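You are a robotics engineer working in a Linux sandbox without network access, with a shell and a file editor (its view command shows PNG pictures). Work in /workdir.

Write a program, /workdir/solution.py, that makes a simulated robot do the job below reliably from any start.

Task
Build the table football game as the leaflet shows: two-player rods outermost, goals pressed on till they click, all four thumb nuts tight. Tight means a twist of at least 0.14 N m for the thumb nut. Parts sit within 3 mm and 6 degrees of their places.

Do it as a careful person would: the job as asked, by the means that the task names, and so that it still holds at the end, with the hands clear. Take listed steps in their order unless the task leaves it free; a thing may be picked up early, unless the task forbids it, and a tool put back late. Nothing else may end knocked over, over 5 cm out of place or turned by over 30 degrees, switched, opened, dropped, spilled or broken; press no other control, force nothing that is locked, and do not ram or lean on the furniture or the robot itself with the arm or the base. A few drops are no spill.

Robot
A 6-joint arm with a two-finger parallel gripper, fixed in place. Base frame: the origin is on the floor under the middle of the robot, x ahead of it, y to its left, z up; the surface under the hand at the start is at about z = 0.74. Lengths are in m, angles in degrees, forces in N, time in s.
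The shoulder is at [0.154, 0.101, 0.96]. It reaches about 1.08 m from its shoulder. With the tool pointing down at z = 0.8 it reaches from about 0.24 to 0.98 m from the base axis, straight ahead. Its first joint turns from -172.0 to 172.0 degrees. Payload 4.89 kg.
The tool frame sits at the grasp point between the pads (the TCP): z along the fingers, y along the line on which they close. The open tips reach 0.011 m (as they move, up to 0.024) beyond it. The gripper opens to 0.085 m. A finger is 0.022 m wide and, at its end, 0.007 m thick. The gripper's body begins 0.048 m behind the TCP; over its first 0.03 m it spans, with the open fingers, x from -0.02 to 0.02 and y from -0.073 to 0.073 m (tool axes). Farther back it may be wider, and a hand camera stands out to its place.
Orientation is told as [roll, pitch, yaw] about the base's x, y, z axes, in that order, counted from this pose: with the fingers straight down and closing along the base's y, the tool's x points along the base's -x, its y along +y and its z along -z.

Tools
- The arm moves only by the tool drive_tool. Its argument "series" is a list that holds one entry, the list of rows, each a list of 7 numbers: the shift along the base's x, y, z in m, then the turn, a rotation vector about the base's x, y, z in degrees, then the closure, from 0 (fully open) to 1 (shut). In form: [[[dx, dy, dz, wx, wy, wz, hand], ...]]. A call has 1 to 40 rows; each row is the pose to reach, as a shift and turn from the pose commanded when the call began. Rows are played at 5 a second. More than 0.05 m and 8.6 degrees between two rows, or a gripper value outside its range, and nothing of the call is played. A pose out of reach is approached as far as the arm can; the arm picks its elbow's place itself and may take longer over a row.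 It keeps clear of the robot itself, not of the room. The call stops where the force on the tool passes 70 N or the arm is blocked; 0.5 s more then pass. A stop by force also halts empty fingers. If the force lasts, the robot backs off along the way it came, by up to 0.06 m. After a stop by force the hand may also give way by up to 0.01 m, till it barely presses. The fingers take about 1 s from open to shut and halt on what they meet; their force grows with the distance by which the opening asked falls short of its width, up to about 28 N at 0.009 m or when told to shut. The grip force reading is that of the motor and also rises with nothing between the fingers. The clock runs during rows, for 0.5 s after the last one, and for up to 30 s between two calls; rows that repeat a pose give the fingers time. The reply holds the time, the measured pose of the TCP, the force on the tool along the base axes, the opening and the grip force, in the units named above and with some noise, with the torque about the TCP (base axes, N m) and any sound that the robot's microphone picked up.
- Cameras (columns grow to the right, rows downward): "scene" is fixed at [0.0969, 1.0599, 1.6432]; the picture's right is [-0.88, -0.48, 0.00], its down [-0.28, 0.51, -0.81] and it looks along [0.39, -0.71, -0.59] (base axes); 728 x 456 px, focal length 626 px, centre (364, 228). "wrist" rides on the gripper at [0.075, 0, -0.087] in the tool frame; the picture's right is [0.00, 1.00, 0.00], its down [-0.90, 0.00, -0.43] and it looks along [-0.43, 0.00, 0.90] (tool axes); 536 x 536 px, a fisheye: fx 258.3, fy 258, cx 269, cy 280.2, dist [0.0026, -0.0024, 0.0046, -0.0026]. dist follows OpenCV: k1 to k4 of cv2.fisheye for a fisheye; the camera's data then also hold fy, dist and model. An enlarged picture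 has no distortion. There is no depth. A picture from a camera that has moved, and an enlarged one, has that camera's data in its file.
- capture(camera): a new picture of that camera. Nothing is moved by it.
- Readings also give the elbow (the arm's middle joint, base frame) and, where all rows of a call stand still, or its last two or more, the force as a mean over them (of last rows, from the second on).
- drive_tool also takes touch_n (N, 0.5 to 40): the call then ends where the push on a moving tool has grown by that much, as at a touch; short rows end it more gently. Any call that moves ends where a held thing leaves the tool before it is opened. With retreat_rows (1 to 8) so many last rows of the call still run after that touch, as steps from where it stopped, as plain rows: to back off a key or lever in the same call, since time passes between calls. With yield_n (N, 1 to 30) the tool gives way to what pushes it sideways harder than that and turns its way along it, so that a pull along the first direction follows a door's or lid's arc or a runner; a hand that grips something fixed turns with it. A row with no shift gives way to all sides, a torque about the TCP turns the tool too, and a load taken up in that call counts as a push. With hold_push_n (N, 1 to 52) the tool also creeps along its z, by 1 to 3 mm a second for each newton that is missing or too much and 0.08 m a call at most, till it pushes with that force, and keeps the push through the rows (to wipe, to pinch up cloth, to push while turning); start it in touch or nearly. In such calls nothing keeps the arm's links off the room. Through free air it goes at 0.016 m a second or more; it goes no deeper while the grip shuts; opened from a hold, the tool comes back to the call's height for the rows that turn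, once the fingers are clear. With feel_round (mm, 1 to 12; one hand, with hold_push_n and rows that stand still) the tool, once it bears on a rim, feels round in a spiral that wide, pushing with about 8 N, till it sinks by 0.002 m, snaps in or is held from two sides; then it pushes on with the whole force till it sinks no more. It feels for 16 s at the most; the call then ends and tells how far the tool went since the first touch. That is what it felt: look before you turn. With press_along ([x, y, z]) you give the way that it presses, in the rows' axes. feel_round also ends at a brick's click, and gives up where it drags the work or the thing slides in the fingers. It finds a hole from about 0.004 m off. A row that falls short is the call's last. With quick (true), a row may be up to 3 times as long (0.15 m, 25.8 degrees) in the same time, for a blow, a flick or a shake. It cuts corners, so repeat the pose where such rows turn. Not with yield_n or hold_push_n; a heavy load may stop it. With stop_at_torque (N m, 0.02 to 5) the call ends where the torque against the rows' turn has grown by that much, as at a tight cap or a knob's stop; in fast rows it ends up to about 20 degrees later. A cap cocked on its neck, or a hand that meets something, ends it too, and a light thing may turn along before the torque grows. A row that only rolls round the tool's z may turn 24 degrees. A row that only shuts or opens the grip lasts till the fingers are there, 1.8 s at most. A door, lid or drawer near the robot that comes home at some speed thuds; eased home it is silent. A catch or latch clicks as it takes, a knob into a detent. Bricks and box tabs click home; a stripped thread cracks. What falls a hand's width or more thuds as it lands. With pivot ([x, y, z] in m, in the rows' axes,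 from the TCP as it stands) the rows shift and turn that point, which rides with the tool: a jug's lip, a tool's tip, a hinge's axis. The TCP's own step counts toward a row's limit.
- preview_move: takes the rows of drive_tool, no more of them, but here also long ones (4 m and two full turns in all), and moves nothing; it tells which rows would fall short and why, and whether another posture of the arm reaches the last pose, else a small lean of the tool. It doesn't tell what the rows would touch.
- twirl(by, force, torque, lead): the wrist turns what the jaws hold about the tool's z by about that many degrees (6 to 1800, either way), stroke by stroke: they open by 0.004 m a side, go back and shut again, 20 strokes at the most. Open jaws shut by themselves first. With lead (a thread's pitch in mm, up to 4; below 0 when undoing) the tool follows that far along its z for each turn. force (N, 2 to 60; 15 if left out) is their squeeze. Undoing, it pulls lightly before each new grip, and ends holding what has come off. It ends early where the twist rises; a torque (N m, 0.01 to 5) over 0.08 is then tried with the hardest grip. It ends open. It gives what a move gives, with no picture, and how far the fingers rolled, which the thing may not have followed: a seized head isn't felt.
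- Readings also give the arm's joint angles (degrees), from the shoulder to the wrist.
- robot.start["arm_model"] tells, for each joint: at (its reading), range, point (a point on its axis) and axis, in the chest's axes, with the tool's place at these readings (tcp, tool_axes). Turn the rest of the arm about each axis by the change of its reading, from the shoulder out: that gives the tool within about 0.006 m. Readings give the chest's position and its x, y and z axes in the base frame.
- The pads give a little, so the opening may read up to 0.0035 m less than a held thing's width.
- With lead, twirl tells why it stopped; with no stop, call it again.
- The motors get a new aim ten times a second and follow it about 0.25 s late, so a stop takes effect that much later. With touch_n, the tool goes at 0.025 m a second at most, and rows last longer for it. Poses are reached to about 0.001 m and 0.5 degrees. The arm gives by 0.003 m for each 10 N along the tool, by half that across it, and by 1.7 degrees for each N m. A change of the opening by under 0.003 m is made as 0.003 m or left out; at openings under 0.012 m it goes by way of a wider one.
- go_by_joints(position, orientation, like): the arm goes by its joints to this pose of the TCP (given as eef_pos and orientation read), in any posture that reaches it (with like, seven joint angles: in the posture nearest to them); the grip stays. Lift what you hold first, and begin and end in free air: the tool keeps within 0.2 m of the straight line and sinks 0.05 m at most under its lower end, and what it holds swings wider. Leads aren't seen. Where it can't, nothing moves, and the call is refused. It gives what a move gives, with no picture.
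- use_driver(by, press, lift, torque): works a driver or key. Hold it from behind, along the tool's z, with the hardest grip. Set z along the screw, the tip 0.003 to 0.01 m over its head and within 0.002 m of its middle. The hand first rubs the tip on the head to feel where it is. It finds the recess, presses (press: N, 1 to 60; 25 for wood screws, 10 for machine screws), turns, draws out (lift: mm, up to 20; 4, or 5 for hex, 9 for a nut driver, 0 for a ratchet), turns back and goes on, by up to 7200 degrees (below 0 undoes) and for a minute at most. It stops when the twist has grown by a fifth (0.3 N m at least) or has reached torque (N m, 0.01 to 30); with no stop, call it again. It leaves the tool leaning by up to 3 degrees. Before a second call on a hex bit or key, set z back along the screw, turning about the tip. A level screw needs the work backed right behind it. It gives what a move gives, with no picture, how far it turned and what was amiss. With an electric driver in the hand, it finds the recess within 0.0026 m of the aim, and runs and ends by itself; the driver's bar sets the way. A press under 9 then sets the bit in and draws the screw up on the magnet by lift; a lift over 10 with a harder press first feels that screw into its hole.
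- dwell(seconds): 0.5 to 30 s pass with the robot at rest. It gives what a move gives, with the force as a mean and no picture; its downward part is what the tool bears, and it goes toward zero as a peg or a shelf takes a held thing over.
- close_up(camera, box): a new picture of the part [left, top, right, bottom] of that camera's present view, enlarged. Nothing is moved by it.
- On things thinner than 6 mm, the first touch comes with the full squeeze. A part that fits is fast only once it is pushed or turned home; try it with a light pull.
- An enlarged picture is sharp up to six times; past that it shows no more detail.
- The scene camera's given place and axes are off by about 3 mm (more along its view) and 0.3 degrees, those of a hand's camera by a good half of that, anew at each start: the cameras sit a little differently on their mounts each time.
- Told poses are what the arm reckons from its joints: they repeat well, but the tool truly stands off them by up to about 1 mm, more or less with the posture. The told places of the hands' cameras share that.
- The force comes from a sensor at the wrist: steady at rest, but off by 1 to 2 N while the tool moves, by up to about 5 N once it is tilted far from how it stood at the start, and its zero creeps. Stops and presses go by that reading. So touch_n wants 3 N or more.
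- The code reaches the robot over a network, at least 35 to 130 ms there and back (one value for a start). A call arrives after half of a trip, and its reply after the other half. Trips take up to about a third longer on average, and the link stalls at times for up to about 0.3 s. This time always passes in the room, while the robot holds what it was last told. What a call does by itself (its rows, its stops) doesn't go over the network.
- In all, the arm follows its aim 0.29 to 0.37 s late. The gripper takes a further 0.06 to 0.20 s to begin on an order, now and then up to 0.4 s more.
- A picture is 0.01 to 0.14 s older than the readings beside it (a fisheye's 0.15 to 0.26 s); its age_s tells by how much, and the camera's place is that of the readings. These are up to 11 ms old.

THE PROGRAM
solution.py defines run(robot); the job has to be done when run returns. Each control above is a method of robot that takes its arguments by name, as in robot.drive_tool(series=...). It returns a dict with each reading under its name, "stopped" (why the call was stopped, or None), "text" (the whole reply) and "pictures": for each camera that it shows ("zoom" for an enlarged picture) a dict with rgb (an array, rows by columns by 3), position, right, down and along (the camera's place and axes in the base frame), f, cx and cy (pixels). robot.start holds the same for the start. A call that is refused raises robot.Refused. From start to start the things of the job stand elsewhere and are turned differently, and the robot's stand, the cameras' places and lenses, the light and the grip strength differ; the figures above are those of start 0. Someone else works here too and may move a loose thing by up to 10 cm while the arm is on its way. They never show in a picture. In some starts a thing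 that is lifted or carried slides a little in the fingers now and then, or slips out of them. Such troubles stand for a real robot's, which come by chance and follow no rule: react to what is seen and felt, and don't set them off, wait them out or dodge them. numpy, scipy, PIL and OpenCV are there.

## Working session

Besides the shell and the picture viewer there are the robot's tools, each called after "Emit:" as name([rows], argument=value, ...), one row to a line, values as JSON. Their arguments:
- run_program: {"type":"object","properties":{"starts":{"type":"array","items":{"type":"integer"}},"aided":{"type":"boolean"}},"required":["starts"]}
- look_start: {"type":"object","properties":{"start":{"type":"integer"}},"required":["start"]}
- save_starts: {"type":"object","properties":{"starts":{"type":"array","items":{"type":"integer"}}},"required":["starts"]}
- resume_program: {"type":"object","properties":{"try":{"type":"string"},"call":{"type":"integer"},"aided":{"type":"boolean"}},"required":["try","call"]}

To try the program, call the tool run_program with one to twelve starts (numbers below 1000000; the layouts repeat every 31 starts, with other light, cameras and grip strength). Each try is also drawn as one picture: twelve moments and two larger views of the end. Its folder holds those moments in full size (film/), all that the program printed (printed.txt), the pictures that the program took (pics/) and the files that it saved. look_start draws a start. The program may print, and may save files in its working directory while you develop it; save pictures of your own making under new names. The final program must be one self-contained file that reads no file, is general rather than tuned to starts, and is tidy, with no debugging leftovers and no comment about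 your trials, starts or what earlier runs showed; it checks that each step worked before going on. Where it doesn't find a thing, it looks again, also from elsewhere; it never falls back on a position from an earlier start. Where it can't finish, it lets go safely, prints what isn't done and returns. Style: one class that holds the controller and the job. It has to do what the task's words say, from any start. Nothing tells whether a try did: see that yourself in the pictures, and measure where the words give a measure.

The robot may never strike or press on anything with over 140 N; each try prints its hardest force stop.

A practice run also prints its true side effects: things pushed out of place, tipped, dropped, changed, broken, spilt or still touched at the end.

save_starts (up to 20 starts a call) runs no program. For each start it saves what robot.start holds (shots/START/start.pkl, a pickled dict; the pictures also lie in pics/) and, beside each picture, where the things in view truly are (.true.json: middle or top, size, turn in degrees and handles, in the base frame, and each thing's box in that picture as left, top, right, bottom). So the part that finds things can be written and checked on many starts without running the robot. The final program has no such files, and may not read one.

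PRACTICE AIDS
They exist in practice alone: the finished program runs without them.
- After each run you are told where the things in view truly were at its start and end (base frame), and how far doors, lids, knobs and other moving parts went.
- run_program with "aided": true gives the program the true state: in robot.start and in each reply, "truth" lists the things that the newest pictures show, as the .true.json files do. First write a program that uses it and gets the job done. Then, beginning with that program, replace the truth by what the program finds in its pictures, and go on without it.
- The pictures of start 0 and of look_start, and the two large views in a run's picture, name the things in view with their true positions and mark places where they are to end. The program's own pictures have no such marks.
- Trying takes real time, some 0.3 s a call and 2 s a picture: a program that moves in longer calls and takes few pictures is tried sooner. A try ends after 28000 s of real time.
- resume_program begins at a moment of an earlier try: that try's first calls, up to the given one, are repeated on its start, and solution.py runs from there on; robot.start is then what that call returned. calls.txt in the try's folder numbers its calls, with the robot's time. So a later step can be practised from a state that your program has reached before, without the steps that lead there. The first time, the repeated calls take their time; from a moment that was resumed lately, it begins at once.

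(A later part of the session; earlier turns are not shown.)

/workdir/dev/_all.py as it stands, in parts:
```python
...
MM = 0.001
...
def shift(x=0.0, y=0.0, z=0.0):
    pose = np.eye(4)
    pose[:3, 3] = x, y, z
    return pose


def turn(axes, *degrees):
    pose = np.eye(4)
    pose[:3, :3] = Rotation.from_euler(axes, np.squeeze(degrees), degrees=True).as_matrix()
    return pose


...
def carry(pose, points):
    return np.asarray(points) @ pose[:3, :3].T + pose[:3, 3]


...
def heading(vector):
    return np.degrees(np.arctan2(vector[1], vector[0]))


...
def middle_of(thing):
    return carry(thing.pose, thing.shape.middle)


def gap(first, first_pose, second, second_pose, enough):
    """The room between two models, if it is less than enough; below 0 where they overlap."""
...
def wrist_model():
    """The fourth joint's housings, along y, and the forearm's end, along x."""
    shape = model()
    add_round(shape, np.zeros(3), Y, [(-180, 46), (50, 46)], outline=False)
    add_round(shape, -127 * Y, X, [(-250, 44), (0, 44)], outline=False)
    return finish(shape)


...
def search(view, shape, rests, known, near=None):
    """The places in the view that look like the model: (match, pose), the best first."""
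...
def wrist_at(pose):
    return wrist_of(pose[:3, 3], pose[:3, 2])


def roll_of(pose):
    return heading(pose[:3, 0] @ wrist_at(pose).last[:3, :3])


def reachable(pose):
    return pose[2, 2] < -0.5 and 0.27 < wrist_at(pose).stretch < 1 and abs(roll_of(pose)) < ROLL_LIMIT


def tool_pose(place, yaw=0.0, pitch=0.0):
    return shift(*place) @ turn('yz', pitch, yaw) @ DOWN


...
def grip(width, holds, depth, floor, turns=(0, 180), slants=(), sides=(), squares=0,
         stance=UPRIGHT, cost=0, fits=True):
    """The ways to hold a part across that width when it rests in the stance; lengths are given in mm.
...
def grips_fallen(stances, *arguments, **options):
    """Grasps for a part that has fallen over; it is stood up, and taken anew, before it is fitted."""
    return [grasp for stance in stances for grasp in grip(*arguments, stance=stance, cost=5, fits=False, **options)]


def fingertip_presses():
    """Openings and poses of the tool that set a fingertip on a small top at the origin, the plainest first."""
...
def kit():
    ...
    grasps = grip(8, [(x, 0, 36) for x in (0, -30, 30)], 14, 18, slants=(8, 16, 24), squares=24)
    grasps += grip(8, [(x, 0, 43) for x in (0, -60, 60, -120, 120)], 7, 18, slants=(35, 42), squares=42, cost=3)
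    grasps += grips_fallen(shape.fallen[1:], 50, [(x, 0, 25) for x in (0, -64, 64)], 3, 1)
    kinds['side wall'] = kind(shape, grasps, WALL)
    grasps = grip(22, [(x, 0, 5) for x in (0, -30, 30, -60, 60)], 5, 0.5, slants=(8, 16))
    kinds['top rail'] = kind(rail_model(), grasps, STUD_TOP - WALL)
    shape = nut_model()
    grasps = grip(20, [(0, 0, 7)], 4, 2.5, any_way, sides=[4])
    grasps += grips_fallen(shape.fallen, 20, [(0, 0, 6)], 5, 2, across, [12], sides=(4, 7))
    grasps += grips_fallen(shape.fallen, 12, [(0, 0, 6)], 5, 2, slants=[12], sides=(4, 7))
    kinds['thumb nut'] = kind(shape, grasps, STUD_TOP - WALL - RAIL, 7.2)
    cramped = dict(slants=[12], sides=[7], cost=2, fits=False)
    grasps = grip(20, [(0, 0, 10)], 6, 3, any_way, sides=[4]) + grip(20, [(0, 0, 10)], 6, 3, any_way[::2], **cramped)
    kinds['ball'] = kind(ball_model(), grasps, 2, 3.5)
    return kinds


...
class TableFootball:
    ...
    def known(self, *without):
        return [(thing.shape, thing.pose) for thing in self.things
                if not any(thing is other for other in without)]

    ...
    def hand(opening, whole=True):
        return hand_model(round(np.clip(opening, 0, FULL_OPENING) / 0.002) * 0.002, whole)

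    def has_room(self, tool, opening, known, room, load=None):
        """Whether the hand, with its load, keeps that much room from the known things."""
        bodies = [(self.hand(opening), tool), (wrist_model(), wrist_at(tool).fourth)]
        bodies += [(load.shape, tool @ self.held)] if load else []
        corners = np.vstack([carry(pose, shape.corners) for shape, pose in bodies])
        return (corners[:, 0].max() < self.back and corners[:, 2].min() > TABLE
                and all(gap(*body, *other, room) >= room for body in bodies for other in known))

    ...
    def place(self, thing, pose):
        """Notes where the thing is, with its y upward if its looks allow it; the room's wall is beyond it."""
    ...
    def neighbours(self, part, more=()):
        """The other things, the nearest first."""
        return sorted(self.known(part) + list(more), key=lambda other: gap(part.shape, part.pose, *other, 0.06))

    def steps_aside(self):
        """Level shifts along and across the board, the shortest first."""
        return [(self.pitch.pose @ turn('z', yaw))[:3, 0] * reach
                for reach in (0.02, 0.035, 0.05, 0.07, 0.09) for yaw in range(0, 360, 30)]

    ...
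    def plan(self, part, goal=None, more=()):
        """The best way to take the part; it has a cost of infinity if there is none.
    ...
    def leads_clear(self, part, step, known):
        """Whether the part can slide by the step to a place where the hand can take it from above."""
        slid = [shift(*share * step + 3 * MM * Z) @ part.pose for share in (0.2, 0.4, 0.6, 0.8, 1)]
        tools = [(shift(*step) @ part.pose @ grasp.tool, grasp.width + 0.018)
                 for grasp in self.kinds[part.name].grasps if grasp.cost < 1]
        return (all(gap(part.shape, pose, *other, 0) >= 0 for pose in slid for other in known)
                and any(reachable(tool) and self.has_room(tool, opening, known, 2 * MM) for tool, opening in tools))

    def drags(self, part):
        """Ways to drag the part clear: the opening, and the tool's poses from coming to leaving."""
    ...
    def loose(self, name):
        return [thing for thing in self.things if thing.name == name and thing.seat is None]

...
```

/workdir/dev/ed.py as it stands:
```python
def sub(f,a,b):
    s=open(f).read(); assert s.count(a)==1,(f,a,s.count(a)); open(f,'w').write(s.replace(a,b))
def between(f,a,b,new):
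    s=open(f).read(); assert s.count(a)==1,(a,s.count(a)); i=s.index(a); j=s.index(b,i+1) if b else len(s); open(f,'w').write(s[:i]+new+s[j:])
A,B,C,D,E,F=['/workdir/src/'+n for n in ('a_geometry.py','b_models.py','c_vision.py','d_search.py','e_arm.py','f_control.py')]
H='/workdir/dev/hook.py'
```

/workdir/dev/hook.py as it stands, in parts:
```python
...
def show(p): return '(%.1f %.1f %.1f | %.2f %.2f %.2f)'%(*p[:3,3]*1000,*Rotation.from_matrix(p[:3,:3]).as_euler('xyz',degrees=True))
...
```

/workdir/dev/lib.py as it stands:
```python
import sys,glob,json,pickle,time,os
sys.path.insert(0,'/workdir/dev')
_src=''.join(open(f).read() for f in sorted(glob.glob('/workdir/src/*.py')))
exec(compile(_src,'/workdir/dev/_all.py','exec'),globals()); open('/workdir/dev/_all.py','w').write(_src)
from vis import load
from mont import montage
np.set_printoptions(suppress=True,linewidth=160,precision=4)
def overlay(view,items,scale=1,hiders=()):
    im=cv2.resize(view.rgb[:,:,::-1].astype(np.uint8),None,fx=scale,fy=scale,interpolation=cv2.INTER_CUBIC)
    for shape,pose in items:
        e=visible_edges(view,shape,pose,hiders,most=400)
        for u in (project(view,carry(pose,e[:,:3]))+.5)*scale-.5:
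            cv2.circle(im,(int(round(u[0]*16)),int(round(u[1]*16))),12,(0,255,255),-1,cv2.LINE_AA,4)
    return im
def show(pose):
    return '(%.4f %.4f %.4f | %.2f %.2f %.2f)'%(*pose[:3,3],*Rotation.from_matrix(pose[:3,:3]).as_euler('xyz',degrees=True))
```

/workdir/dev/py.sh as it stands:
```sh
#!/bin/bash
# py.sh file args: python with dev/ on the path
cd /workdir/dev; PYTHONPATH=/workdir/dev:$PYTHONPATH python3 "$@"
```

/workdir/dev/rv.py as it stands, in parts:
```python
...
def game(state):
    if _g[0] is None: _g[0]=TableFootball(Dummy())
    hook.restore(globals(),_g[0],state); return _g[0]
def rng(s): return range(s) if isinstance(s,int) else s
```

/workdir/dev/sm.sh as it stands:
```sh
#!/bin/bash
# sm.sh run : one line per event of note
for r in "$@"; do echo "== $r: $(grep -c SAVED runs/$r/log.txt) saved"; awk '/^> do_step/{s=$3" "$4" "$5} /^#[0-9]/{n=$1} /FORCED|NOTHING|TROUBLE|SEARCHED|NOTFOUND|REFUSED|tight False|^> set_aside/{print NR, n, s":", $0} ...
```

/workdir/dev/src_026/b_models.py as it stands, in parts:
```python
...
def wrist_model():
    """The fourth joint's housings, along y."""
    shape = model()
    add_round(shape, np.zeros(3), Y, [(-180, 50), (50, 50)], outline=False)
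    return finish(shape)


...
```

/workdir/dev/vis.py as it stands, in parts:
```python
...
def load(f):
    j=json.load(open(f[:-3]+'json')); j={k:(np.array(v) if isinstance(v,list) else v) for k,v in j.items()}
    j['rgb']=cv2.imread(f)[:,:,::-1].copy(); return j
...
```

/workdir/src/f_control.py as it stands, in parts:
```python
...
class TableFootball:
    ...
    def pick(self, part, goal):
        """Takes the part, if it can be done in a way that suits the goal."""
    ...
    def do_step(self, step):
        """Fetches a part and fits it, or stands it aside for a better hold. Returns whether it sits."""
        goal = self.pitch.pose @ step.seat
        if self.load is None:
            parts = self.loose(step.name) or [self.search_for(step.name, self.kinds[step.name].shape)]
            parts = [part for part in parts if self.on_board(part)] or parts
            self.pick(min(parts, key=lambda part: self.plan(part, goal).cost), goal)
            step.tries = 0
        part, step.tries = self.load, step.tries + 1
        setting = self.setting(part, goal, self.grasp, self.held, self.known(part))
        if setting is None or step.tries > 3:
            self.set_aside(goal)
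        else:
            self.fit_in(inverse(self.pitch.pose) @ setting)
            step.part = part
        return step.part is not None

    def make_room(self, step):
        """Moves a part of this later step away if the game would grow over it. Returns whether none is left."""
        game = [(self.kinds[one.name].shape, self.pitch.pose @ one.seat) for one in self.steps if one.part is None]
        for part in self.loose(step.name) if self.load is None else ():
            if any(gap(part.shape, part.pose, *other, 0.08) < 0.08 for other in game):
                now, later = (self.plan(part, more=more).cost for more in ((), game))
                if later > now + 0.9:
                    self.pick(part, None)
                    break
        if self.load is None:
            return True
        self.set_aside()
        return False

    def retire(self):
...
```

View /workdir/dev/a.png

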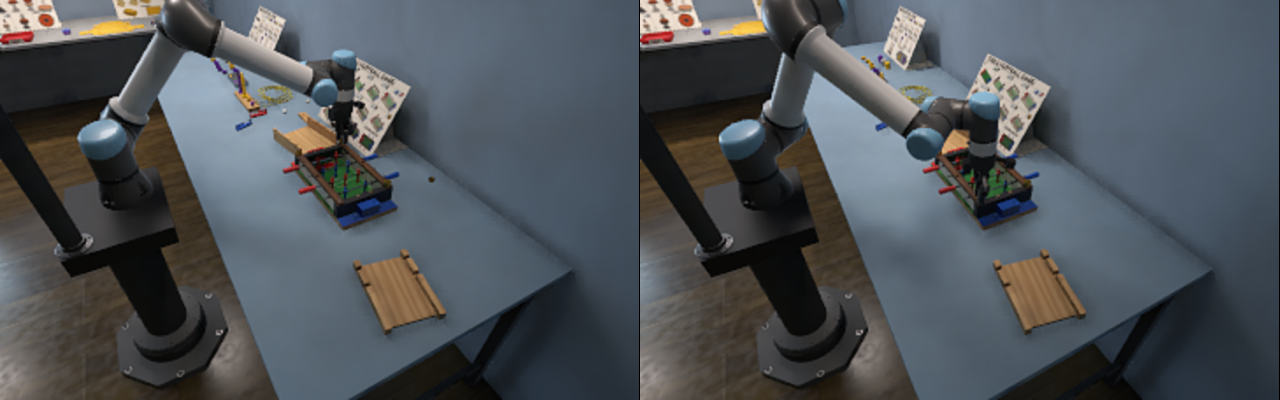

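```bash
cd /workdir; cat > /tmp/e.py <<'EOF'
from ed import *
sub(B,"[(-180, 46), (50, 46)]","[(-180, 50), (50, 50)]")
sub(B,"[(-250, 44), (0, 44)]","[(-250, 62), (10, 62), (35, 52), (60, 20)]")
sub(E,'''    grasps += grips_fallen(shape.fallen, 20, [(0, 0, 6)], 5, 2, across, [12], sides=(4, 7))
''','''    grasps += grip(20, [(0, 0, 10)], 4, 6.5, any_way, cost=4, fits=False)
    grasps += grips_fallen(shape.fallen, 20, [(0, 0, 6)], 5, 2, across, [12], sides=(4, 7))
''')
EOF
dev/py.sh /tmp/e.py; cat > /tmp/n.py <<'EOF'
from rv import *
g=game('/workdir/runs/026_start73/state410.pkl')
part=g.loose('thumb nut')[-1]
g.place(part,shift(1.0759,-0.3218,0.7403)); p=g.plan(part,None); print(p.cost, p.cost<99 and (show(p.tool),wrist_at(p.tool).stretch))
for gr in g.kinds['thumb nut'].grasps:
    tool=part.pose@gr.tool
    hover = tool @ shift(z=-g.HOVER)
    if tool[2,2]>-0.55 or wrist_at(tool).stretch>1.002 or abs(roll_of(tool))>170: continue
    print(gr.fits,'tilt %.0f'%np.degrees(np.arccos(-tool[2,2])),'yaw %.0f'%heading(tool[:3,2]),'z %.4f'%tool[2,3],round(wrist_at(tool).stretch,4),'xmax %.4f'%carry(tool,g.hand(.028).corners)[:,0].max(),
      sorted([(round(float(gap(wrist_model(),wrist_at(tool).fourth,t.shape,t.pose,.02)),4),t.name) for t in g.things if t is not part])[:2])
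EOF
dev/py.sh /tmp/n.py | sed 's/np.float64//g' | grep -v "tilt 50"
```

```text
inf False
True tilt 40 yaw -15 z 0.7683 0.999 xmax 1.0947 [(-0.0032, 'thumb nut'), (0.003, 'board')]
True tilt 45 yaw -30 z 0.7676 0.9945 xmax 1.0981 [(-0.0135, 'thumb nut'), (-0.0119, 'top rail')]
True tilt 45 yaw -15 z 0.7676 0.9879 xmax 1.0943 [(-0.0204, 'thumb nut'), (-0.0134, 'board')]
True tilt 45 yaw 0 z 0.7676 0.9948 xmax 1.0893 [(-0.0061, 'thumb nut'), (-0.0017, 'board')]
True tilt 45 yaw 0 z 0.7676 0.9948 xmax 1.0893 [(-0.0061, 'thumb nut'), (-0.0017, 'board')]
True tilt 45 yaw -30 z 0.7676 0.9979 xmax 1.1006 [(-0.0143, 'thumb nut'), (-0.0114, 'top rail')]
True tilt 45 yaw -15 z 0.7676 0.9914 xmax 1.0970 [(-0.0211, 'thumb nut'), (-0.0153, 'board')]
True tilt 45 yaw 0 z 0.7676 0.9981 xmax 1.0921 [(-0.0064, 'thumb nut'), (-0.0017, 'board')]
True tilt 45 yaw 0 z 0.7676 0.9981 xmax 1.0921 [(-0.0064, 'thumb nut'), (-0.0017, 'board')]
False tilt 40 yaw -15 z 0.7723 0.9993 xmax 1.0952 [(0.0003, 'thumb nut'), (0.0053, 'board')]
False tilt 45 yaw -30 z 0.7716 0.9946 xmax 1.0986 [(-0.0107, 'thumb nut'), (-0.008, 'top rail')]
False tilt 45 yaw -15 z 0.7716 0.9879 xmax 1.0947 [(-0.017, 'thumb nut'), (-0.0106, 'board')]
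False tilt 45 yaw 0 z 0.7716 0.9949 xmax 1.0897 [(-0.0021, 'thumb nut'), (0.0023, 'board')]
False tilt 45 yaw 0 z 0.7716 0.9949 xmax 1.0897 [(-0.0021, 'thumb nut'), (0.0023, 'board')]
```

```bash
cd /workdir; cat > /tmp/e.py <<'EOF'
from ed import *
sub(E,'''    grasps += grip(20, [(0, 0, 10)], 4, 6.5, any_way, cost=4, fits=False)
''','')
between(F,"    def make_room(self, step):","        if self.load is None:\n            return True",'''    def make_room(self, step):
        """Moves a part of this later step away if the game would grow over it, or between it and the arm.

        Returns whether none such is left.
        """
        game = [(self.kinds[one.name].shape, self.pitch.pose @ one.seat) for one in self.steps if one.part is None]
        for part in self.loose(step.name) if self.load is None else ():
            far = not reachable(tool_pose(middle_of(part) + 0.02 * Z))
            if far or any(gap(part.shape, part.pose, *other, 0.08) < 0.08 for other in game):
                now, later = (self.plan(part, more=more).cost for more in ((), game))
                if later > now + 0.9 or far and now < np.inf:
                    self.pick(part, None)
                    break
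''')
EOF
dev/py.sh /tmp/e.py; sed -n '/def make_room/,/def retire/p' src/f_control.py; python3 - <<'EOF'
import glob,re,os
out=[]
for d in sorted(glob.glob('/workdir/runs/02[56]_*')):
    fs=sorted(glob.glob(d+'/state*.pkl'),key=lambda f:int(re.findall(r'\d+',f)[-1]))
    out.append(fs[0])
open('/tmp/first2.txt','w').write('\n'.join(out))
EOF
(OMP_NUM_THREADS=1 timeout 560 dev/py.sh mock.py $(head -12 /tmp/first2.txt) > /tmp/m1.txt 2>&1 & OMP_NUM_THREADS=1 timeout 560 dev/py.sh mock.py $(tail -n +13 /tmp/first2.txt) > /tmp/m2.txt 2>&1; wait); cat /tmp/m1.txt /tmp/m2.txt | grep -v "collides\|Not done: \[\]" | sed 's/.workdir.runs.//; s/thumb //g' | cut -c1-330
```

```text
    def make_room(self, step):
        """Moves a part of this later step away if the game would grow over it, or between it and the arm.

        Returns whether none such is left.
        """
        game = [(self.kinds[one.name].shape, self.pitch.pose @ one.seat) for one in self.steps if one.part is None]
        for part in self.loose(step.name) if self.load is None else ():
            far = not reachable(tool_pose(middle_of(part) + 0.02 * Z))
            if far or any(gap(part.shape, part.pose, *other, 0.08) < 0.08 for other in game):
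                now, later = (self.plan(part, more=more).cost for more in ((), game))
                if later > now + 0.9 or far and now < np.inf:
                    self.pick(part, None)
                    break
        if self.load is None:
            return True
        self.set_aside()
        return False

    def retire(self):
/workdir/dev/mock.py:41: RuntimeWarning: invalid value encountered in arccos
  pick(part,goal); t=np.degrees(np.arccos(-g.aim[2,2])); c=np.linalg.norm(carry(g.held,part.shape.heart)[:2])
025_start45/state18.pkl | 23s | 343 | calls | aside 0.54,-0.36 | red goal lean 10 | aside 0.51,0.60 | top rail lean 10 | top rail lean 30
025_start48/state18.pkl | 20s | 346 | calls | aside 0.81,-0.30 | nut lean 10 | aside 0.75,-0.42
025_start49/state18.pkl | 26s | 362 | calls | end wall lean 45 | aside 0.54,-0.27 | nut lean 10 | aside 0.72,-0.36 | ball lean 10 | aside 0.66,0.54 | nut lean 10 | aside 0.72,-0.36
025_start50/state18.pkl | 16s | 347 | calls | end wall lean 30 | aside 0.54,-0.36 | aside 0.48,0.12
025_start62/state18.pkl | 19s | 348 | calls | end wall lean 45 | aside 0.60,-0.42 | aside 0.69,-0.42 | blue two-player rod lean 12
025_start63/state18.pkl | 17s | 345 | calls | nut lean 10 | aside 0.66,-0.39 | nut lean 20 | aside 0.66,-0.33
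025_start64/state18.pkl | 15s | 350 | calls | nut lean 10 | aside 0.63,-0.39 | nut lean 20 | aside 0.57,-0.39 | nut lean 10 | aside 0.60,0.60 | blue two-player rod lean 12
025_start65/state18.pkl | 16s | 346 | calls | end wall lean 10 | aside 0.42,-0.18 | nut lean 10 | aside 0.48,-0.48
025_start66/state18.pkl | 12s | 329 | calls
025_start67/state18.pkl | 15s | 336 | calls | aside 0.81,-0.30 | red three-player rod lean 5
025_start68/state18.pkl | 23s | 348 | calls | nut lean 10 | aside 0.78,-0.39 | blue goal lean 20 | aside 0.60,0.54 | red two-player rod lean 13
Traceback (most recent call last):
  File "/workdir/dev/mock.py", line 50, in <module>
    for f in sys.argv[1:]: go(f)
                           ~~^^^
  File "/workdir/dev/mock.py", line 48, in go
    t0=time.time(); g.build(); print(f,'%.0fs'%(time.time()-t0),m.n,'calls',*notes,sep=' | ')
                    ~~~~~~~^^
  File "/workdir/dev/_all.py", line 1853, in build
    self.persist(self.do_step, step)
    ~~~~~~~~~~~~^^^^^^^^^^^^^^^^^^^^
  File "/workdir/dev/_all.py", line 1791, in persist
    if attempt(subject):
       ~~~~~~~^^^^^^^^^
  File "/workdir/dev/mock.py", line 47, in <lambda>
    step=g.do_step; g.do_step=lambda s:s.part or step(s)
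                                                 ~~~~^^^
  File "/workdir/dev/_all.py", line 1804, in do_step
    self.pick(min(parts, key=lambda part: self.plan(part, goal).cost), goal)
    ~~~~~~~~~^^^^^^^^^^^^^^^^^^^^^^^^^^^^^^^^^^^^^^^^^^^^^^^^^^^^^^^^^^^^^^^
  File "/workdir/dev/mock.py", line 41, in mypick
    pick(part,goal); t=np.degrees(np.arccos(-g.aim[2,2])); c=np.linalg.norm(carry(g.held,part.shape.heart)[:2])
    ~~~~^^^^^^^^^^^
  File "/workdir/dev/_all.py", line 1519, in pick
    part, plan, views = self.approach(part, goal)
                        ~~~~~~~~~~~~~^^^^^^^^^^^^
  File "/workdir/dev/_all.py", line 1497, in approach
    self.drag_clear(part)
    ~~~~~~~~~~~~~~~^^^^^^
  File "/workdir/dev/_all.py", line 1480, in drag_clear
    self.find_again(part)
    ~~~~~~~~~~~~~~~^^^^^^
  File "/workdir/dev/_all.py", line 1247, in find_again
    return self.search_for(part.name, part.shape, middle_of(part))
           ~~~~~~~~~~~~~~~^^^^^^^^^^^^^^^^^^^^^^^^^^^^^^^^^^^^^^^^
  File "/workdir/dev/_all.py", line 1234, in search_for
    for near, tried in self.candidates(shape, place):
                       ~~~~~~~~~~~~~~~^^^^^^^^^^^^^^
  File "/workdir/dev/_all.py", line 1221, in candidates
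    for match, pose in search(view, shape, shape.rests + shape.fallen, self.known()):
                       ~~~~~~^^^^^^^^^^^^^^^^^^^^^^^^^^^^^^^^^^^^^^^^^^^^^^^^^^^^^^^
  File "/workdir/dev/_all.py", line 697, in search
    plan = evidence(view, shape.colour, known)
  File "/workdir/dev/_all.py", line 643, in evidence
    if not view.maps:
           ^^^^^^^^^
AttributeError: 'NoneType' object has no attribute 'maps'
/workdir/dev/mock.py:41: RuntimeWarning: invalid value encountered in arccos
  pick(part,goal); t=np.degrees(np.arccos(-g.aim[2,2])); c=np.linalg.norm(carry(g.held,part.shape.heart)[:2])
026_start64/state18.pkl | 18s | 351 | calls | nut lean 10 | aside 0.63,-0.39 | nut lean 20 | aside 0.57,-0.39 | nut lean 10 | aside 0.54,-0.18 | blue three-player rod lean 3 | blue two-player rod lean 12
026_start68/state18.pkl | 22s | 348 | calls | nut lean 10 | aside 0.78,-0.39 | blue goal lean 20 | aside 0.60,0.54 | red two-player rod lean 12
026_start70/state18.pkl | 13s | 339 | calls | nut lean 30 | aside 0.81,-0.33 | red score bar lean 10
026_start71/state18.pkl | 22s | 347 | calls | end wall lean 22 | nut lean 10 | aside 0.48,-0.33 | nut lean 40 | aside 0.48,-0.27 | blue two-player rod lean 4
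026_start72/state18.pkl | 27s | 356 | calls | ball lean 10 | aside 0.72,0.45 | blue goal lean 20 | aside 0.60,0.48 | nut lean 10 | aside 0.78,-0.39
026_start73/state18.pkl | 22s | 361 | calls | end wall lean 22 | aside 0.51,-0.45 | nut lean 20 | aside 0.48,-0.30 | nut lean 30 | aside 0.48,-0.36 | ball lean 20 | aside 0.69,0.39 | top rail lean 10 | red score bar lean 20
026_start74/state18.pkl | 15s | 336 | calls | nut lean 20 | aside 0.78,-0.39
026_start75/state18.pkl | 25s | 353 | calls | nut lean 10 | aside 0.78,-0.39 | red score bar lean 10 | aside 0.72,0.45 | nut lean 10 | aside 0.81,-0.30 | blue score bar lean 10
026_start76/state18.pkl | 23s | 343 | calls | aside 0.54,-0.36 | red goal lean 10 | aside 0.51,0.60 | top rail lean 10 | top rail lean 30
026_start77/state18.pkl | 23s | 352 | calls | nut lean 20 | aside 0.54,-0.45 | nut lean 20 | aside 0.48,-0.45 | nut lean 20 | aside 0.42,-0.54
026_start78/state18.pkl | 15s | 332 | calls
026_start80/state18.pkl | 14s | 346 | calls | end wall lean 45 | aside 0.54,-0.27 | nut lean 10 | aside 0.75,-0.36 | ball lean 10
```

```bash
cd /workdir; dev/sm.sh 025_start69 | head -30; grep -A28 "correction" runs/025_start69/log.txt | cut -c1-90; grep -E "plan cost|^> do_step" runs/025_start69/log.txt | head -24 | cut -c1-120
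```

```text
== 025_start69: 21 saved
73 #24 end wall : TROUBLE it has left the fingers
89 #33 end wall : SEARCHED (721.6 -525.1 740.3 | -0.07 -0.22 -81.27) share 0.82 n 668 end wall v15 cpu 17
233 #115 end wall : > set_aside
941 #482 blue score bar: TROUBLE it has left the fingers
977 #505 blue score bar: NOTHING [ 0.719 -0.364 0.753] blue score bar v91 cpu 11
990 #513 blue score bar: SEARCHED (667.0 -377.0 804.0 | 179.40 -76.98 -87.89) share 0.75 n 1025 blue score bar v95 cpu 13
1004 #518 blue score bar: > set_aside 
1023 #527 blue score bar: > set_aside 
1110 #564 ball : NOTFOUND (1009.7 408.8 740.1 | 0.00 0.00 -89.79) share 0.00 n 0
1127 #574 ball : SEARCHED (580.5 724.8 736.7 | -11.46 -0.00 -2.50) share 0.92 n 13 ball v113 cpu 1
1132 #576 ball : NOTFOUND (580.6 726.8 736.5 | 0.00 0.00 -89.74) share 0.00 n 11
1145 #583 ball : NOTHING [1.002 0.412 0.75 ] ball v118 cpu 0
1155 #589 ball : NOTHING [0.81 0.562 0.75 ] ball v121 cpu 1
1168 #597 ball : NOTHING [0.845 0.619 0.75 ] ball v125 cpu 1
1181 #605 ball : NOTHING [1.007 0.411 0.75 ] ball v129 cpu 0
1194 #613 ball : SEARCHED (719.6 374.5 739.8 | 0.00 -0.00 -0.00) share 0.64 n 114 ball v133 cpu 1
  correction (-0.1 -0.7 -2.7 | 0.03 -0.13 -0.05) back 1.031729076124468
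   board (663.5 -210.2 759.9 | -0.03 -0.06 -89.79)
   leaflet (832.1 207.9 740.0 | -0.05 -0.01 -1.22)
   rod rack (680.3 115.2 741.8 | 0.03 0.14 96.10)
   wall rack (660.2 -671.5 739.6 | -0.00 0.02 170.26)
   tray (774.6 295.8 739.4 | 0.00 0.14 -0.66)
   peg board (597.4 607.6 740.0 | 0.00 0.07 0.25)
   red goal (452.7 376.4 739.9 | -0.00 0.06 165.61)
   red three-player rod (688.5 42.9 790.4 | -0.41 -1.08 -83.74)
   red two-player rod (681.9 91.0 790.2 | -1.18 -0.31 -83.25)
   red score bar (557.9 309.5 740.0 | 0.00 0.06 -167.27)
   blue goal (674.0 275.0 740.3 | 0.01 0.08 76.47)
   blue three-player rod (670.9 190.0 789.7 | -0.77 -0.17 -83.27)
   blue two-player rod (677.7 141.8 790.2 | -0.88 -0.40 -84.05)
   blue score bar (417.4 188.8 739.8 | -0.03 -0.02 7.45)
   end wall (960.1 -262.1 739.8 | 0.10 0.11 172.68)
   end wall (724.5 -522.7 740.4 | 0.03 -0.09 -81.25)
   side wall (661.5 -663.8 747.6 | 0.46 0.03 170.25)
   side wall (671.8 -608.6 747.5 | 0.38 -0.03 170.23)
   top rail (652.2 -716.6 764.6 | -0.21 0.03 170.21)
   top rail (631.6 -768.3 764.0 | -0.14 0.03 170.28)
   ball (761.3 314.3 752.0 | 0.00 0.00 -89.79)
   ball (1009.7 408.8 740.1 | 0.00 0.00 -89.79)
   thumb nut (801.1 -367.5 740.1 | 0.00 0.00 -89.79)
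   thumb nut (822.7 -244.7 740.1 | 0.00 0.00 -89.79)
   thumb nut (863.4 -93.5 740.1 | 0.00 0.00 -89.79)
   thumb nut (903.5 -234.9 740.0 | 0.00 0.00 -89.79)
SAVED 18 cpu 33
> do_step end wall
> do_step end wall
   plan cost 0.0 width 22.0 fits 1 tilt 0 (724.1 -522.9 740.4 | -0.06 -0.14 -81.63)
> do_step end wall
   plan cost 0.0 width 22.0 fits 1 tilt 0 (721.3 -524.9 740.6 | -0.13 -0.23 -81.27)
> do_step end wall
   plan cost 2.7 width 22.0 fits 1 tilt 8 (960.4 -263.0 740.2 | 0.06 0.06 172.82)
   plan cost 10.0 width 20.0 fits 1 tilt 0 (802.2 -368.6 740.3 | 0.00 0.00 -89.76)
> do_step side wall
   plan cost 0.0 width 8.0 fits 1 tilt 0 (661.5 -664.1 748.1 | 0.43 0.10 170.17)
> do_step side wall
   plan cost 0.0 width 8.0 fits 1 tilt 0 (670.6 -608.9 747.9 | 0.33 -0.15 170.18)
> do_step red goal
   plan cost 0.0 width 66.0 fits 1 tilt 0 (453.4 378.1 740.5 | 0.08 0.16 165.64)
> do_step blue goal
   plan cost 0.0 width 66.0 fits 1 tilt 0 (674.3 275.4 740.3 | 0.05 0.20 76.34)
> do_step red three-player rod
   plan cost 0.0 width 6.0 fits 1 tilt 1 (687.5 41.9 791.4 | -0.02 -0.81 -83.78)
> do_step red two-player rod
   plan cost 0.0 width 6.0 fits 1 tilt 0 (682.2 91.8 790.4 | -0.37 0.11 -83.75)
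> do_step blue three-player rod
   plan cost 0.0 width 6.0 fits 1 tilt 1 (671.8 191.0 790.4 | -0.57 0.44 -83.78)
> do_step blue two-player rod
   plan cost 0.0 width 6.0 fits 1 tilt 1 (677.1 141.3 790.3 | -0.42 -0.34 -83.80)
> do_step top rail
```

```bash
cd /workdir; python3 - <<'EOF'
import pickle,numpy as np
st=pickle.load(open('/workdir/runs/025_start69/state18.pkl','rb'))
for t in st['things']:
    if t['name']=='ball' and t['pose'][0,3]>1: t['pose'][:2,3]=0.7196,0.3745
pickle.dump(st,open('/tmp/state18.pkl','wb'))
EOF
OMP_NUM_THREADS=1 timeout 560 dev/py.sh mock.py /tmp/state18.pkl ../runs/024_start38/state18.pkl ../runs/024_start43/state18.pkl  ../runs/024_start36/state18.pkl 2>&1 | grep -v "collides" | cut -c1-300
```

```text
/workdir/dev/mock.py:41: RuntimeWarning: invalid value encountered in arccos
  pick(part,goal); t=np.degrees(np.arccos(-g.aim[2,2])); c=np.linalg.norm(carry(g.held,part.shape.heart)[:2])
Not done: []
/tmp/state18.pkl | 14s | 337 | calls | end wall lean 8 | aside 0.72,-0.45 | top rail lean 10 | top rail lean 20
Not done: []
../runs/024_start38/state18.pkl | 14s | 331 | calls | end wall lean 8 | top rail lean 10 | top rail lean 20
Not done: []
../runs/024_start43/state18.pkl | 14s | 336 | calls | thumb nut lean 20 | aside 0.78,-0.39
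Not done: []
../runs/024_start36/state18.pkl | 12s | 336 | calls | aside 0.81,-0.30
```

```bash
cd /workdir; cat > /tmp/d.py <<'EOF'
import glob,re,numpy as np
n=0
for f in sorted(glob.glob('/workdir/runs/02[0-6]*/log.txt')+glob.glob('/workdir/runs/019*/log.txt')):
    t=open(f).read()
    if 'FORCED' in t: continue
    n+=1
    L=t.split('\n'); step=''; board=re.search(r'board \(([-\d.]+) ([-\d.]+)',t)
    for i,l in enumerate(L):
        if l.startswith('> pick'): step=l[7:].strip()
        m=re.match(r'\s+plan cost.*\(([-\d.]+) ([-\d.]+)',l)
        if m: src=np.array([float(m[1]),float(m[2])])
        if 'has left the fingers' in l:
            m=re.search(r'\[([-\d., ]+)\]',L[i-1]); p=np.array(eval(m[1]))
            s=next((re.search(r'\(([-\d. ]+)\|([-\d. ]+)\)',x) for x in L[i:i+200] if 'SEARCHED' in x),None)
            q=np.array(s[1].split(),float) if s else np.zeros(3)
            b=np.array([float(board[1]),float(board[2])]) if board else 0
            print(f[14:-8].replace('_start',' '),step[-10:].rjust(10),'went %3.0f up %3.0f'%(np.linalg.norm(p[:2]-src),p[2]-740),'| landed %3.0f from pick'%np.linalg.norm(q[:2]-src),'z %3.0f'%(q[2]-740),'tilt',*np.array(s[2].split(),float)[:2].round() if s else '', 'board', (q[:2]-b).round())
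print(n,'runs')
EOF
python3 /tmp/d.py
```

```text
Traceback (most recent call last):
  File "/tmp/d.py", line 17, in <module>
    print(f[14:-8].replace('_start',' '),step[-10:].rjust(10),'went %3.0f up %3.0f'%(np.linalg.norm(p[:2]-src),p[2]-740),'| landed %3.0f from pick'%np.linalg.norm(q[:2]-src),'z %3.0f'%(q[2]-740),'tilt',*np.array(s[2].split(),float)[:2].round() if s else '', 'board', (q[:2]-b).round())
                                                                                                          ^^^
NameError: name 'src' is not defined
```

```bash
cd /workdir; sed -i "s/^n=0/n=0; src=np.zeros(2)/; s/+glob.glob('\/workdir\/runs\/019\*\/log.txt')//; s/02\[0-6\]/02[1456]/" /tmp/d.py; python3 /tmp/d.py
```

```text
021 19  thumb nut went   1 up 142 | landed  19 from pick z  -0 tilt -0.0 0.0 board [-112. -266.]
021 32  thumb nut went   0 up 138 | landed  55 from pick z  -0 tilt -0.0 -0.0 board [ 115. -137.]
021 32  thumb nut went   5 up 116 | landed  56 from pick z   0 tilt 0.0 -0.0 board [327.  15.]
021 34  blue goal went 653 up 124 | landed 594 from pick z  20 tilt -0.0 -1.0 board [  -1. -115.]
021 35   end wall went   1 up 154 | landed   2 from pick z  -1 tilt -0.0 -0.0 board [  26. -305.]
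021 35 player rod went  25 up 161 | landed   2 from pick z  49 tilt 0.0 0.0 board [ 42. 262.]
021 35 player rod went  79 up 161 | landed   5 from pick z  52 tilt 0.0 2.0 board [ 37. 262.]
024 39   end wall went 106 up 167 | landed  33 from pick z  11 tilt 121.0 -90.0 board [ 113. -128.]
024 39 player rod went  78 up 162 | landed  35 from pick z   7 tilt -18.0 85.0 board [-161.  153.]
024 39  thumb nut went  77 up 141 | landed  46 from pick z  -0 tilt -0.0 -0.0 board [ 221. -105.]
024 41 player rod went  69 up 161 | landed   3 from pick z  49 tilt 0.0 0.0 board [ 12. 421.]
024 41 player rod went  15 up 161 | landed   2 from pick z  49 tilt 0.0 -5.0 board [ 19. 371.]
024 43 player rod went  25 up 146 | landed   1 from pick z  49 tilt 0.0 -1.0 board [  9. 410.]
025 49   red goal went   1 up 124 | landed   6 from pick z   0 tilt -0.0 -0.0 board [-167.  431.]
025 50  thumb nut went  97 up 132 | landed 128 from pick z  -1 tilt -0.0 -0.0 board [140. -46.]
025 50  thumb nut went   0 up 141 | landed  54 from pick z  -1 tilt 0.0 -10.0 board [ 156. -124.]
025 62   end wall went   0 up 167 | landed   1 from pick z   0 tilt 0.0 -0.0 board [-172.   30.]
025 62  thumb nut went 303 up 125 | landed 304 from pick z  -0 tilt -0.0 0.0 board [  17. -257.]
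025 62  thumb nut went  75 up 143 | landed  70 from pick z  10 tilt 90.0 0.0 board [  80. -226.]
025 62  score bar went 322 up 121 | landed 245 from pick z   8 tilt -0.0 1.0 board [ -4. 301.]
025 62  score bar went 116 up 114 | landed  40 from pick z   8 tilt -1.0 1.0 board [ 13. 337.]
025 66  thumb nut went 321 up 142 | landed 249 from pick z  -0 tilt -0.0 0.0 board [ -28. -228.]
025 67 player rod went  25 up 153 | landed   1 from pick z  49 tilt 0.0 0.0 board [ 25. 403.]
025 67  thumb nut went 124 up 142 | landed  63 from pick z  -0 tilt -0.0 -0.0 board [ 114. -186.]
025 68  thumb nut went  50 up  43 | landed  29 from pick z   9 tilt 90.0 -0.0 board [ 188. -391.]
025 69   end wall went  66 up 166 | landed   3 from pick z   0 tilt -0.0 -0.0 board [  58. -315.]
025 69  score bar went 599 up 121 | landed 619 from pick z  64 tilt 179.0 -77.0 board [   4. -167.]
026 68  thumb nut went  25 up 142 | landed   1 from pick z  -1 tilt -0.0 0.0 board [ 118. -328.]
026 70   end wall went 152 up 157 | landed 150 from pick z  20 tilt -0.0 1.0 board [   0. -146.]
026 70  thumb nut went  53 up 143 | landed  24 from pick z  -0 tilt -0.0 -0.0 board [243.   5.]
026 72   end wall went   1 up 134 | landed   2 from pick z   0 tilt 0.0 -0.0 board [  54. -274.]
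026 72  score bar went 201 up 120 | landed  93 from pick z   0 tilt -0.0 0.0 board [ -6. 494.]
026 77 player rod went  33 up 147 | landed   4 from pick z  53 tilt 3.0 11.0 board [  9. 279.]
026 77  thumb nut went   1 up 142 | landed  37 from pick z  10 tilt 90.0 -0.0 board [ 210. -165.]
026 78  thumb nut went  25 up 143 | landed   6 from pick z  10 tilt 90.0 0.0 board [ 206. -125.]
026 80  side wall went 250 up 156 | landed 153 from pick z  10 tilt 90.0 3.0 board [ -34. -249.]
026 80  score bar went 520 up 119 | landed 409 from pick z  36 tilt -60.0 26.0 board [-59. 263.]
44 runs
```

```bash
cd /workdir; cat dev/feas.py; cat dev/t3.py; cat dev/drops.txt
```

```text
"""Fallen parts against the kinematic stand-in: how many picks till they sit."""
from mock import *
import lib,io,contextlib
def one(f,si,rng):
    st=pickle.load(open(f,'rb')); m=Mock(st['aim']); g=TableFootball(m); m.g=g
    hook.restore(globals(),g,f)
    g.look=lambda:None; g.measure_load=lambda v:None; g.measure_board=lambda v:None
    g.locate=lambda p,v:True; g.start_thread=lambda:None; g.is_tight=lambda:True; g.is_fast=lambda:True
    lib.fit_resting=lambda v,s,p,*a:(p,1,0); lib.right_way_round=lambda v,s,p,*a:p
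    def fa(p): globals()['G']=g,p; raise Failure('no hold')
    g.find_again=fa
    def sits(p,seat,v): return apart(g.pitch.pose@seat,p.pose)[1]<5
    g.sits=sits
    low=g.lower
    def lower(seat,*a): m.seat=seat; low(seat,*a); m.seat=None
    g.lower=lower
    for s in g.steps[:si]:
        p=g.loose(s.name)[0]; p.seat=s.seat; p.pose=g.pitch.pose@s.seat; s.part=p
    step=g.steps[si]; parts=g.loose(step.name); part=parts[0]
    for o in parts[1:]: o.name='x'
    sh=part.shape; k=rng.integers(len(sh.fallen)) if sh.fallen else None
    stance=sh.fallen[k] if sh.fallen else sh.rests[0]; home=part.pose[:2,3].copy()
    for r in np.arange(0.05,0.6,0.002):
        pose=shift(*home+rng.normal(size=2)*r/2,TABLE)@turn('z',rng.uniform(0,360))@stance
        if all(g.on_table(c) and c[0]<1.04 for c in carry(pose,sh.corners)[::5]) and all(gap(sh,pose,*o,0.003)>=0.003 for o in g.known(part)): break
    g.place(part,pose); notes=[]
    pick=g.pick
    def mypick(part,goal):
        pick(part,goal); notes.append('w%.0f t%.0f'%(g.grasp.width*1000,np.degrees(np.arccos(min(1,-g.aim[2,2])))))
        if len(notes)>6: raise Failure('loop')
    g.pick=mypick
    t0=time.time(); out=io.StringIO()
    with contextlib.redirect_stdout(out):
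        try: g.persist(g.do_step,step); res='ok'
        except Failure as e: res='FAIL '+str(e)
    msgs=sorted({l.split(':')[-1].strip()[:30] for l in out.getvalue().split('\n') if l and 'collides' not in l and 'not sit' not in l})
    near=min((gap(sh,pose,t.shape,t.pose,0.05),t.name) for t in g.things if t is not part)
    print(f.split('/')[2],step.name,k,'at %.2f,%.2f yaw %.0f'%(*pose[:2,3],heading(pose[:,1])-heading(pose[:3,3]-FIRST_JOINT)),'%s %.0f'%(near[1],near[0]*1000) if near[0]<0.05 else '',res,'|'.join(notes),'%.0fs'%(time.time()-t0),*msgs,flush=True)
if __name__=='__main__':
    fs=open('/tmp/first.txt').read().split(); seed=int(sys.argv[1])
    for n in range(int(sys.argv[2])):
        for si in map(int,sys.argv[3:]):
            rng=np.random.default_rng([seed,n,si]); one(fs[rng.integers(len(fs))],si,rng)


def run(robot):
    import sys; sys.path.insert(0,'/workdir/dev'); import hook
    hook.install(globals())
    spy=hook.Spy(robot); g=TableFootball(spy)
    cfg={}; exec(open('/workdir/dev/drops.txt').read(),cfg)
    rng=np.random.default_rng([cfg['seed']]+[int(abs(v)*1e4) for v in robot.start['eef_pos']])
    drops={int(rng.choice(group)) for group in cfg['groups']}
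    if robot.start['time']>1:
        hook.restore(globals(),g,open('/workdir/dev/resume.txt').read().strip())
        g.survey=lambda:None
    now=[None]; plain=spy.drive_tool
    def drive(series,**o):
        rows=series[0]
        if o.get('quick') and g.load and now[0] in drops and len(rows)>6:
            drops.discard(now[0]); k=int(rng.integers(1,int(0.55*len(rows))+1))
            rows=[list(r) for r in rows[:k+3]]
            for r in rows[k:]: r[6]=max(0,1-(g.grasp.width+0.012)/0.085)
            hook.log('FORCED DROP',g.load.name,'row',k,[round(v*1000) for v in rows[k][:3]])
            plain(series=[rows],**o)
            return dict(plain(series=[[[0,0,0,0,0,0,1]]*3]),stopped='forced')
        return plain(series=series,**o)
    spy.drive_tool=drive
    persist=g.persist
    def mypersist(attempt,step):
        i=next(i for i,s in enumerate(g.steps) if s is step); now[0]=i if attempt.__name__!='make_room' else None
        if step.part or i in cfg['skip']: return
        try: persist(attempt,step)
        except Failure as f:
            hook.log('TROUBLE FAILED',f)
            if i<4: raise
            g.retire()
    g.persist=mypersist
    g.build()
seed=1
groups=[(0,1),(2,3),(4,5),(6,7,8,9),(10,11),(12,),(16,17),(18,19)]
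skip=(13,14,15)
```

```bash
cd /workdir; cat > dev/nutmap.py <<'EOF'
"""Where in and round the finished game can a fallen small part be got: . plan, d drag, # neither."""
from rv import *
import multiprocessing as mp
name,si,fall=sys.argv[1],int(sys.argv[2]),int(sys.argv[3]); ST=sys.argv[4]; STEP=float(sys.argv[5]) if len(sys.argv)>5 else 0.02
def row(Y):
    g=game(ST); rng=np.random.default_rng(int(abs(Y)*1e4))
    for s in g.steps[:si]:
        p=g.loose(s.name)[0]; p.seat=s.seat; p.pose=g.pitch.pose@s.seat; s.part=p
    part=g.loose(name)[0]; g.things=[t for t in g.things if t is part or t.seat is not None or t.name in('board','leaflet','rod rack','wall rack')]
    sh=part.shape; out=''
    for X_ in np.arange(-0.26,0.261,STEP):
        st=sh.rests[0] if fall<0 else sh.fallen[fall]
        base=g.pitch.pose@shift(X_,Y)@turn('z',rng.uniform(0,360))@shift(*-carry(st,sh.middle)[:2])
        pose=next((p for z in (-0.02,0) if all(gap(sh,shift(z=0.0005)@(p:=base@shift(z=z)@st),*o,0.001)>=0 for o in g.known(part))),None)
        if pose is None: out+=' '; continue
        g.place(part,pose); c=g.plan(part,g.pitch.pose@g.steps[si].seat).cost
        out+='.' if c<np.inf else 'd' if next(g.drags(part),None) else '#'
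    return '%4.0f '%(Y*1000)+out
if __name__=='__main__':
    with mp.Pool(2) as P:
        for r in P.imap(row,np.arange(0.19,-0.191,-STEP)): print(r,flush=True)
EOF
time OMP_NUM_THREADS=1 timeout 570 dev/py.sh nutmap.py "thumb nut" 13 -1 /workdir/runs/026_start74/state18.pkl 0.02
```

```text
 190         ...................
 170         ...................
 150 ..........d.d.....d........
 130 .........dd#dd..dddd.......
 110   ...  d.dd#ddd.dd#d  .....
  90   ...                 .....
  70 .....  ###d##d##d###  .....
  50 ....   # dd  d  dd #   ....
  30 ....   d .ddddddd. d   ....
  10 .... ##d#.. d.d ..#d## ....
 -10 .... ##d#.. #.d ..#d## ....
 -30 ....   d .ddddddd. #   ....
 -50 ....   # dd  d  dd #   ....
 -70   ...  ###d##d##d###  .....
 -90   ...                 .....
-110 .....  d#dd.dddddd.d  .....
-130 ........ddd..ddd...........
-150 ...........................
-170 ...........................
-190 ...........................
real	8m48.858s
user	17m25.816s
sys	0m0.323s
```

```bash
cd /workdir; cat > /tmp/n.py <<'EOF'
from rv import *
from collections import Counter
g=game('/workdir/runs/026_start74/state18.pkl')
for s in g.steps[:13]:
    p=g.loose(s.name)[0]; p.seat=s.seat; p.pose=g.pitch.pose@s.seat; s.part=p
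part=g.loose('thumb nut')[0]; g.things=[t for t in g.things if t is part or t.seat is not None or t.name in('board','leaflet','rod rack','wall rack')]
for X_,Y_ in ((-0.04,0.13),(-0.04,0.1125),(0.1,0.1125),(-0.08,-0.1125)):
    g.place(part,g.pitch.pose@shift(X_,Y_,-0.02)); t0=time.time()
    known, corners = g.neighbours(part), carry(part.pose, part.shape.corners)
    top = corners[corners[:, 2] > corners[:, 2].max() - MM].mean(0)
    steps = [step for step in g.steps_aside() if g.leads_clear(part, step, known)][:8]
    print(X_,Y_,[tuple((s@g.pitch.pose[:3,:3]*1000)[:2].round().astype(int).tolist()) for s in steps])
    ok=[]; best=[]
    for opening, press in fingertip_presses():
        tool = shift(*top) @ turn('z', heading(g.pitch.pose[:, 0])) @ press
        if reachable(tool) and g.has_room(tool, opening, known, -2 * MM):
            d=min((round(1000*gap(g.hand(opening),tool,t.shape,t.pose,0.01),1),t.name) for t in g.things if t is not part)
            best.append((d,opening,(tool[:3,2]@g.pitch.pose[:3,:3]).round(2),(tool[:3,1]@g.pitch.pose[:3,:3]).round(2),[g.has_room(shift(*b)@tool,opening,known,2*MM) for b in (0.02*Z,-0.02*tool[:3,2])]))
    for b in sorted(best,key=lambda b:-b[0][0])[:4]: print('   ',*b)
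    print(len(best),time.time()-t0)
EOF
dev/py.sh /tmp/n.py | sed 's/np.float64//g; s/np\.//g'
```

```text
-0.04 0.13 [(10, 17), (25, 43), (0, 50), (-25, 43), (61, 35), (35, 61), (0, 70), (-35, 61)]
    ((2.1), 'top rail') 0 [ 0.6  -0.34 -0.72] [ 0.22  0.94 -0.26] [False, True]
    ((0.9), 'top rail') 0 [ 0.62 -0.26 -0.74] [ 0.17  0.97 -0.2 ] [False, True]
    ((-0.3), 'red two-player rod') 0 [ 0.57 -0.28 -0.77] [-0.82 -0.2  -0.54] [False, False]
    ((-0.4), 'blue three-player rod') 0 [ 0.57 -0.28 -0.77] [-0.82 -0.2  -0.54] [False, False]
19 10.599763631820679
-0.04 0.1125 [(10, 17), (35, 61), (0, 70), (-35, 61), (-61, 35), (78, 45), (45, 78), (0, 90)]
    ((0.3), 'blue three-player rod') 0 [ 0.53 -0.36 -0.77] [-0.24  0.81 -0.54] [False, False]
    ((0.2), 'top rail') 0 [ 0.58 -0.42 -0.69] [ 0.27  0.91 -0.32] [False, True]
    ((-0.6), 'blue three-player rod') 0 [ 0.5  -0.29 -0.82] [-0.71  0.41 -0.57] [False, True]
    ((-1.0), 'blue three-player rod') 0 [ 0.53 -0.36 -0.77] [-0.24  0.81 -0.54] [False, False]
4 9.080266237258911
0.1 0.1125 [(0, 20), (0, 35), (0, 50), (61, 35), (35, 61), (0, 70), (-35, 61), (90, 0)]
    ((1.1), 'blue two-player rod') 0.085 [-0.6  -0.24 -0.76] [-0.45  0.89  0.07] [False, True]
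    ((-0.5), 'end wall') 0 [-0.58 -0.42 -0.69] [-0.27  0.91 -0.32] [False, True]
    ((-1.5), 'end wall') 0.085 [-0.6  -0.24 -0.76] [-0.45  0.89  0.07] [False, False]
    ((-1.7), 'blue two-player rod') 0.085 [-0.56 -0.32 -0.77] [-0.5   0.87  0.  ] [False, True]
7 7.859146356582642
-0.08 -0.1125 [(-17, -10), (-18, -30), (-35, -61), (0, -70), (35, -61), (-78, -45), (-45, -78), (0, -90)]
    ((1.1), 'red two-player rod') 0.085 [-0.51  0.4  -0.76] [-0.55 -0.83 -0.07] [False, True]
    ((0.6), 'board') 0 [-0.16  0.57 -0.81] [ 0.5  -0.66 -0.57] [True, True]
    ((0.5), 'red two-player rod') 0 [-0.29  0.5  -0.82] [ 0.41 -0.71 -0.57] [False, True]
    ((0.2), 'top rail') 0.085 [-0.43  0.25 -0.87] [-0.5  -0.87 -0.  ] [False, True]
13 7.383596658706665
```

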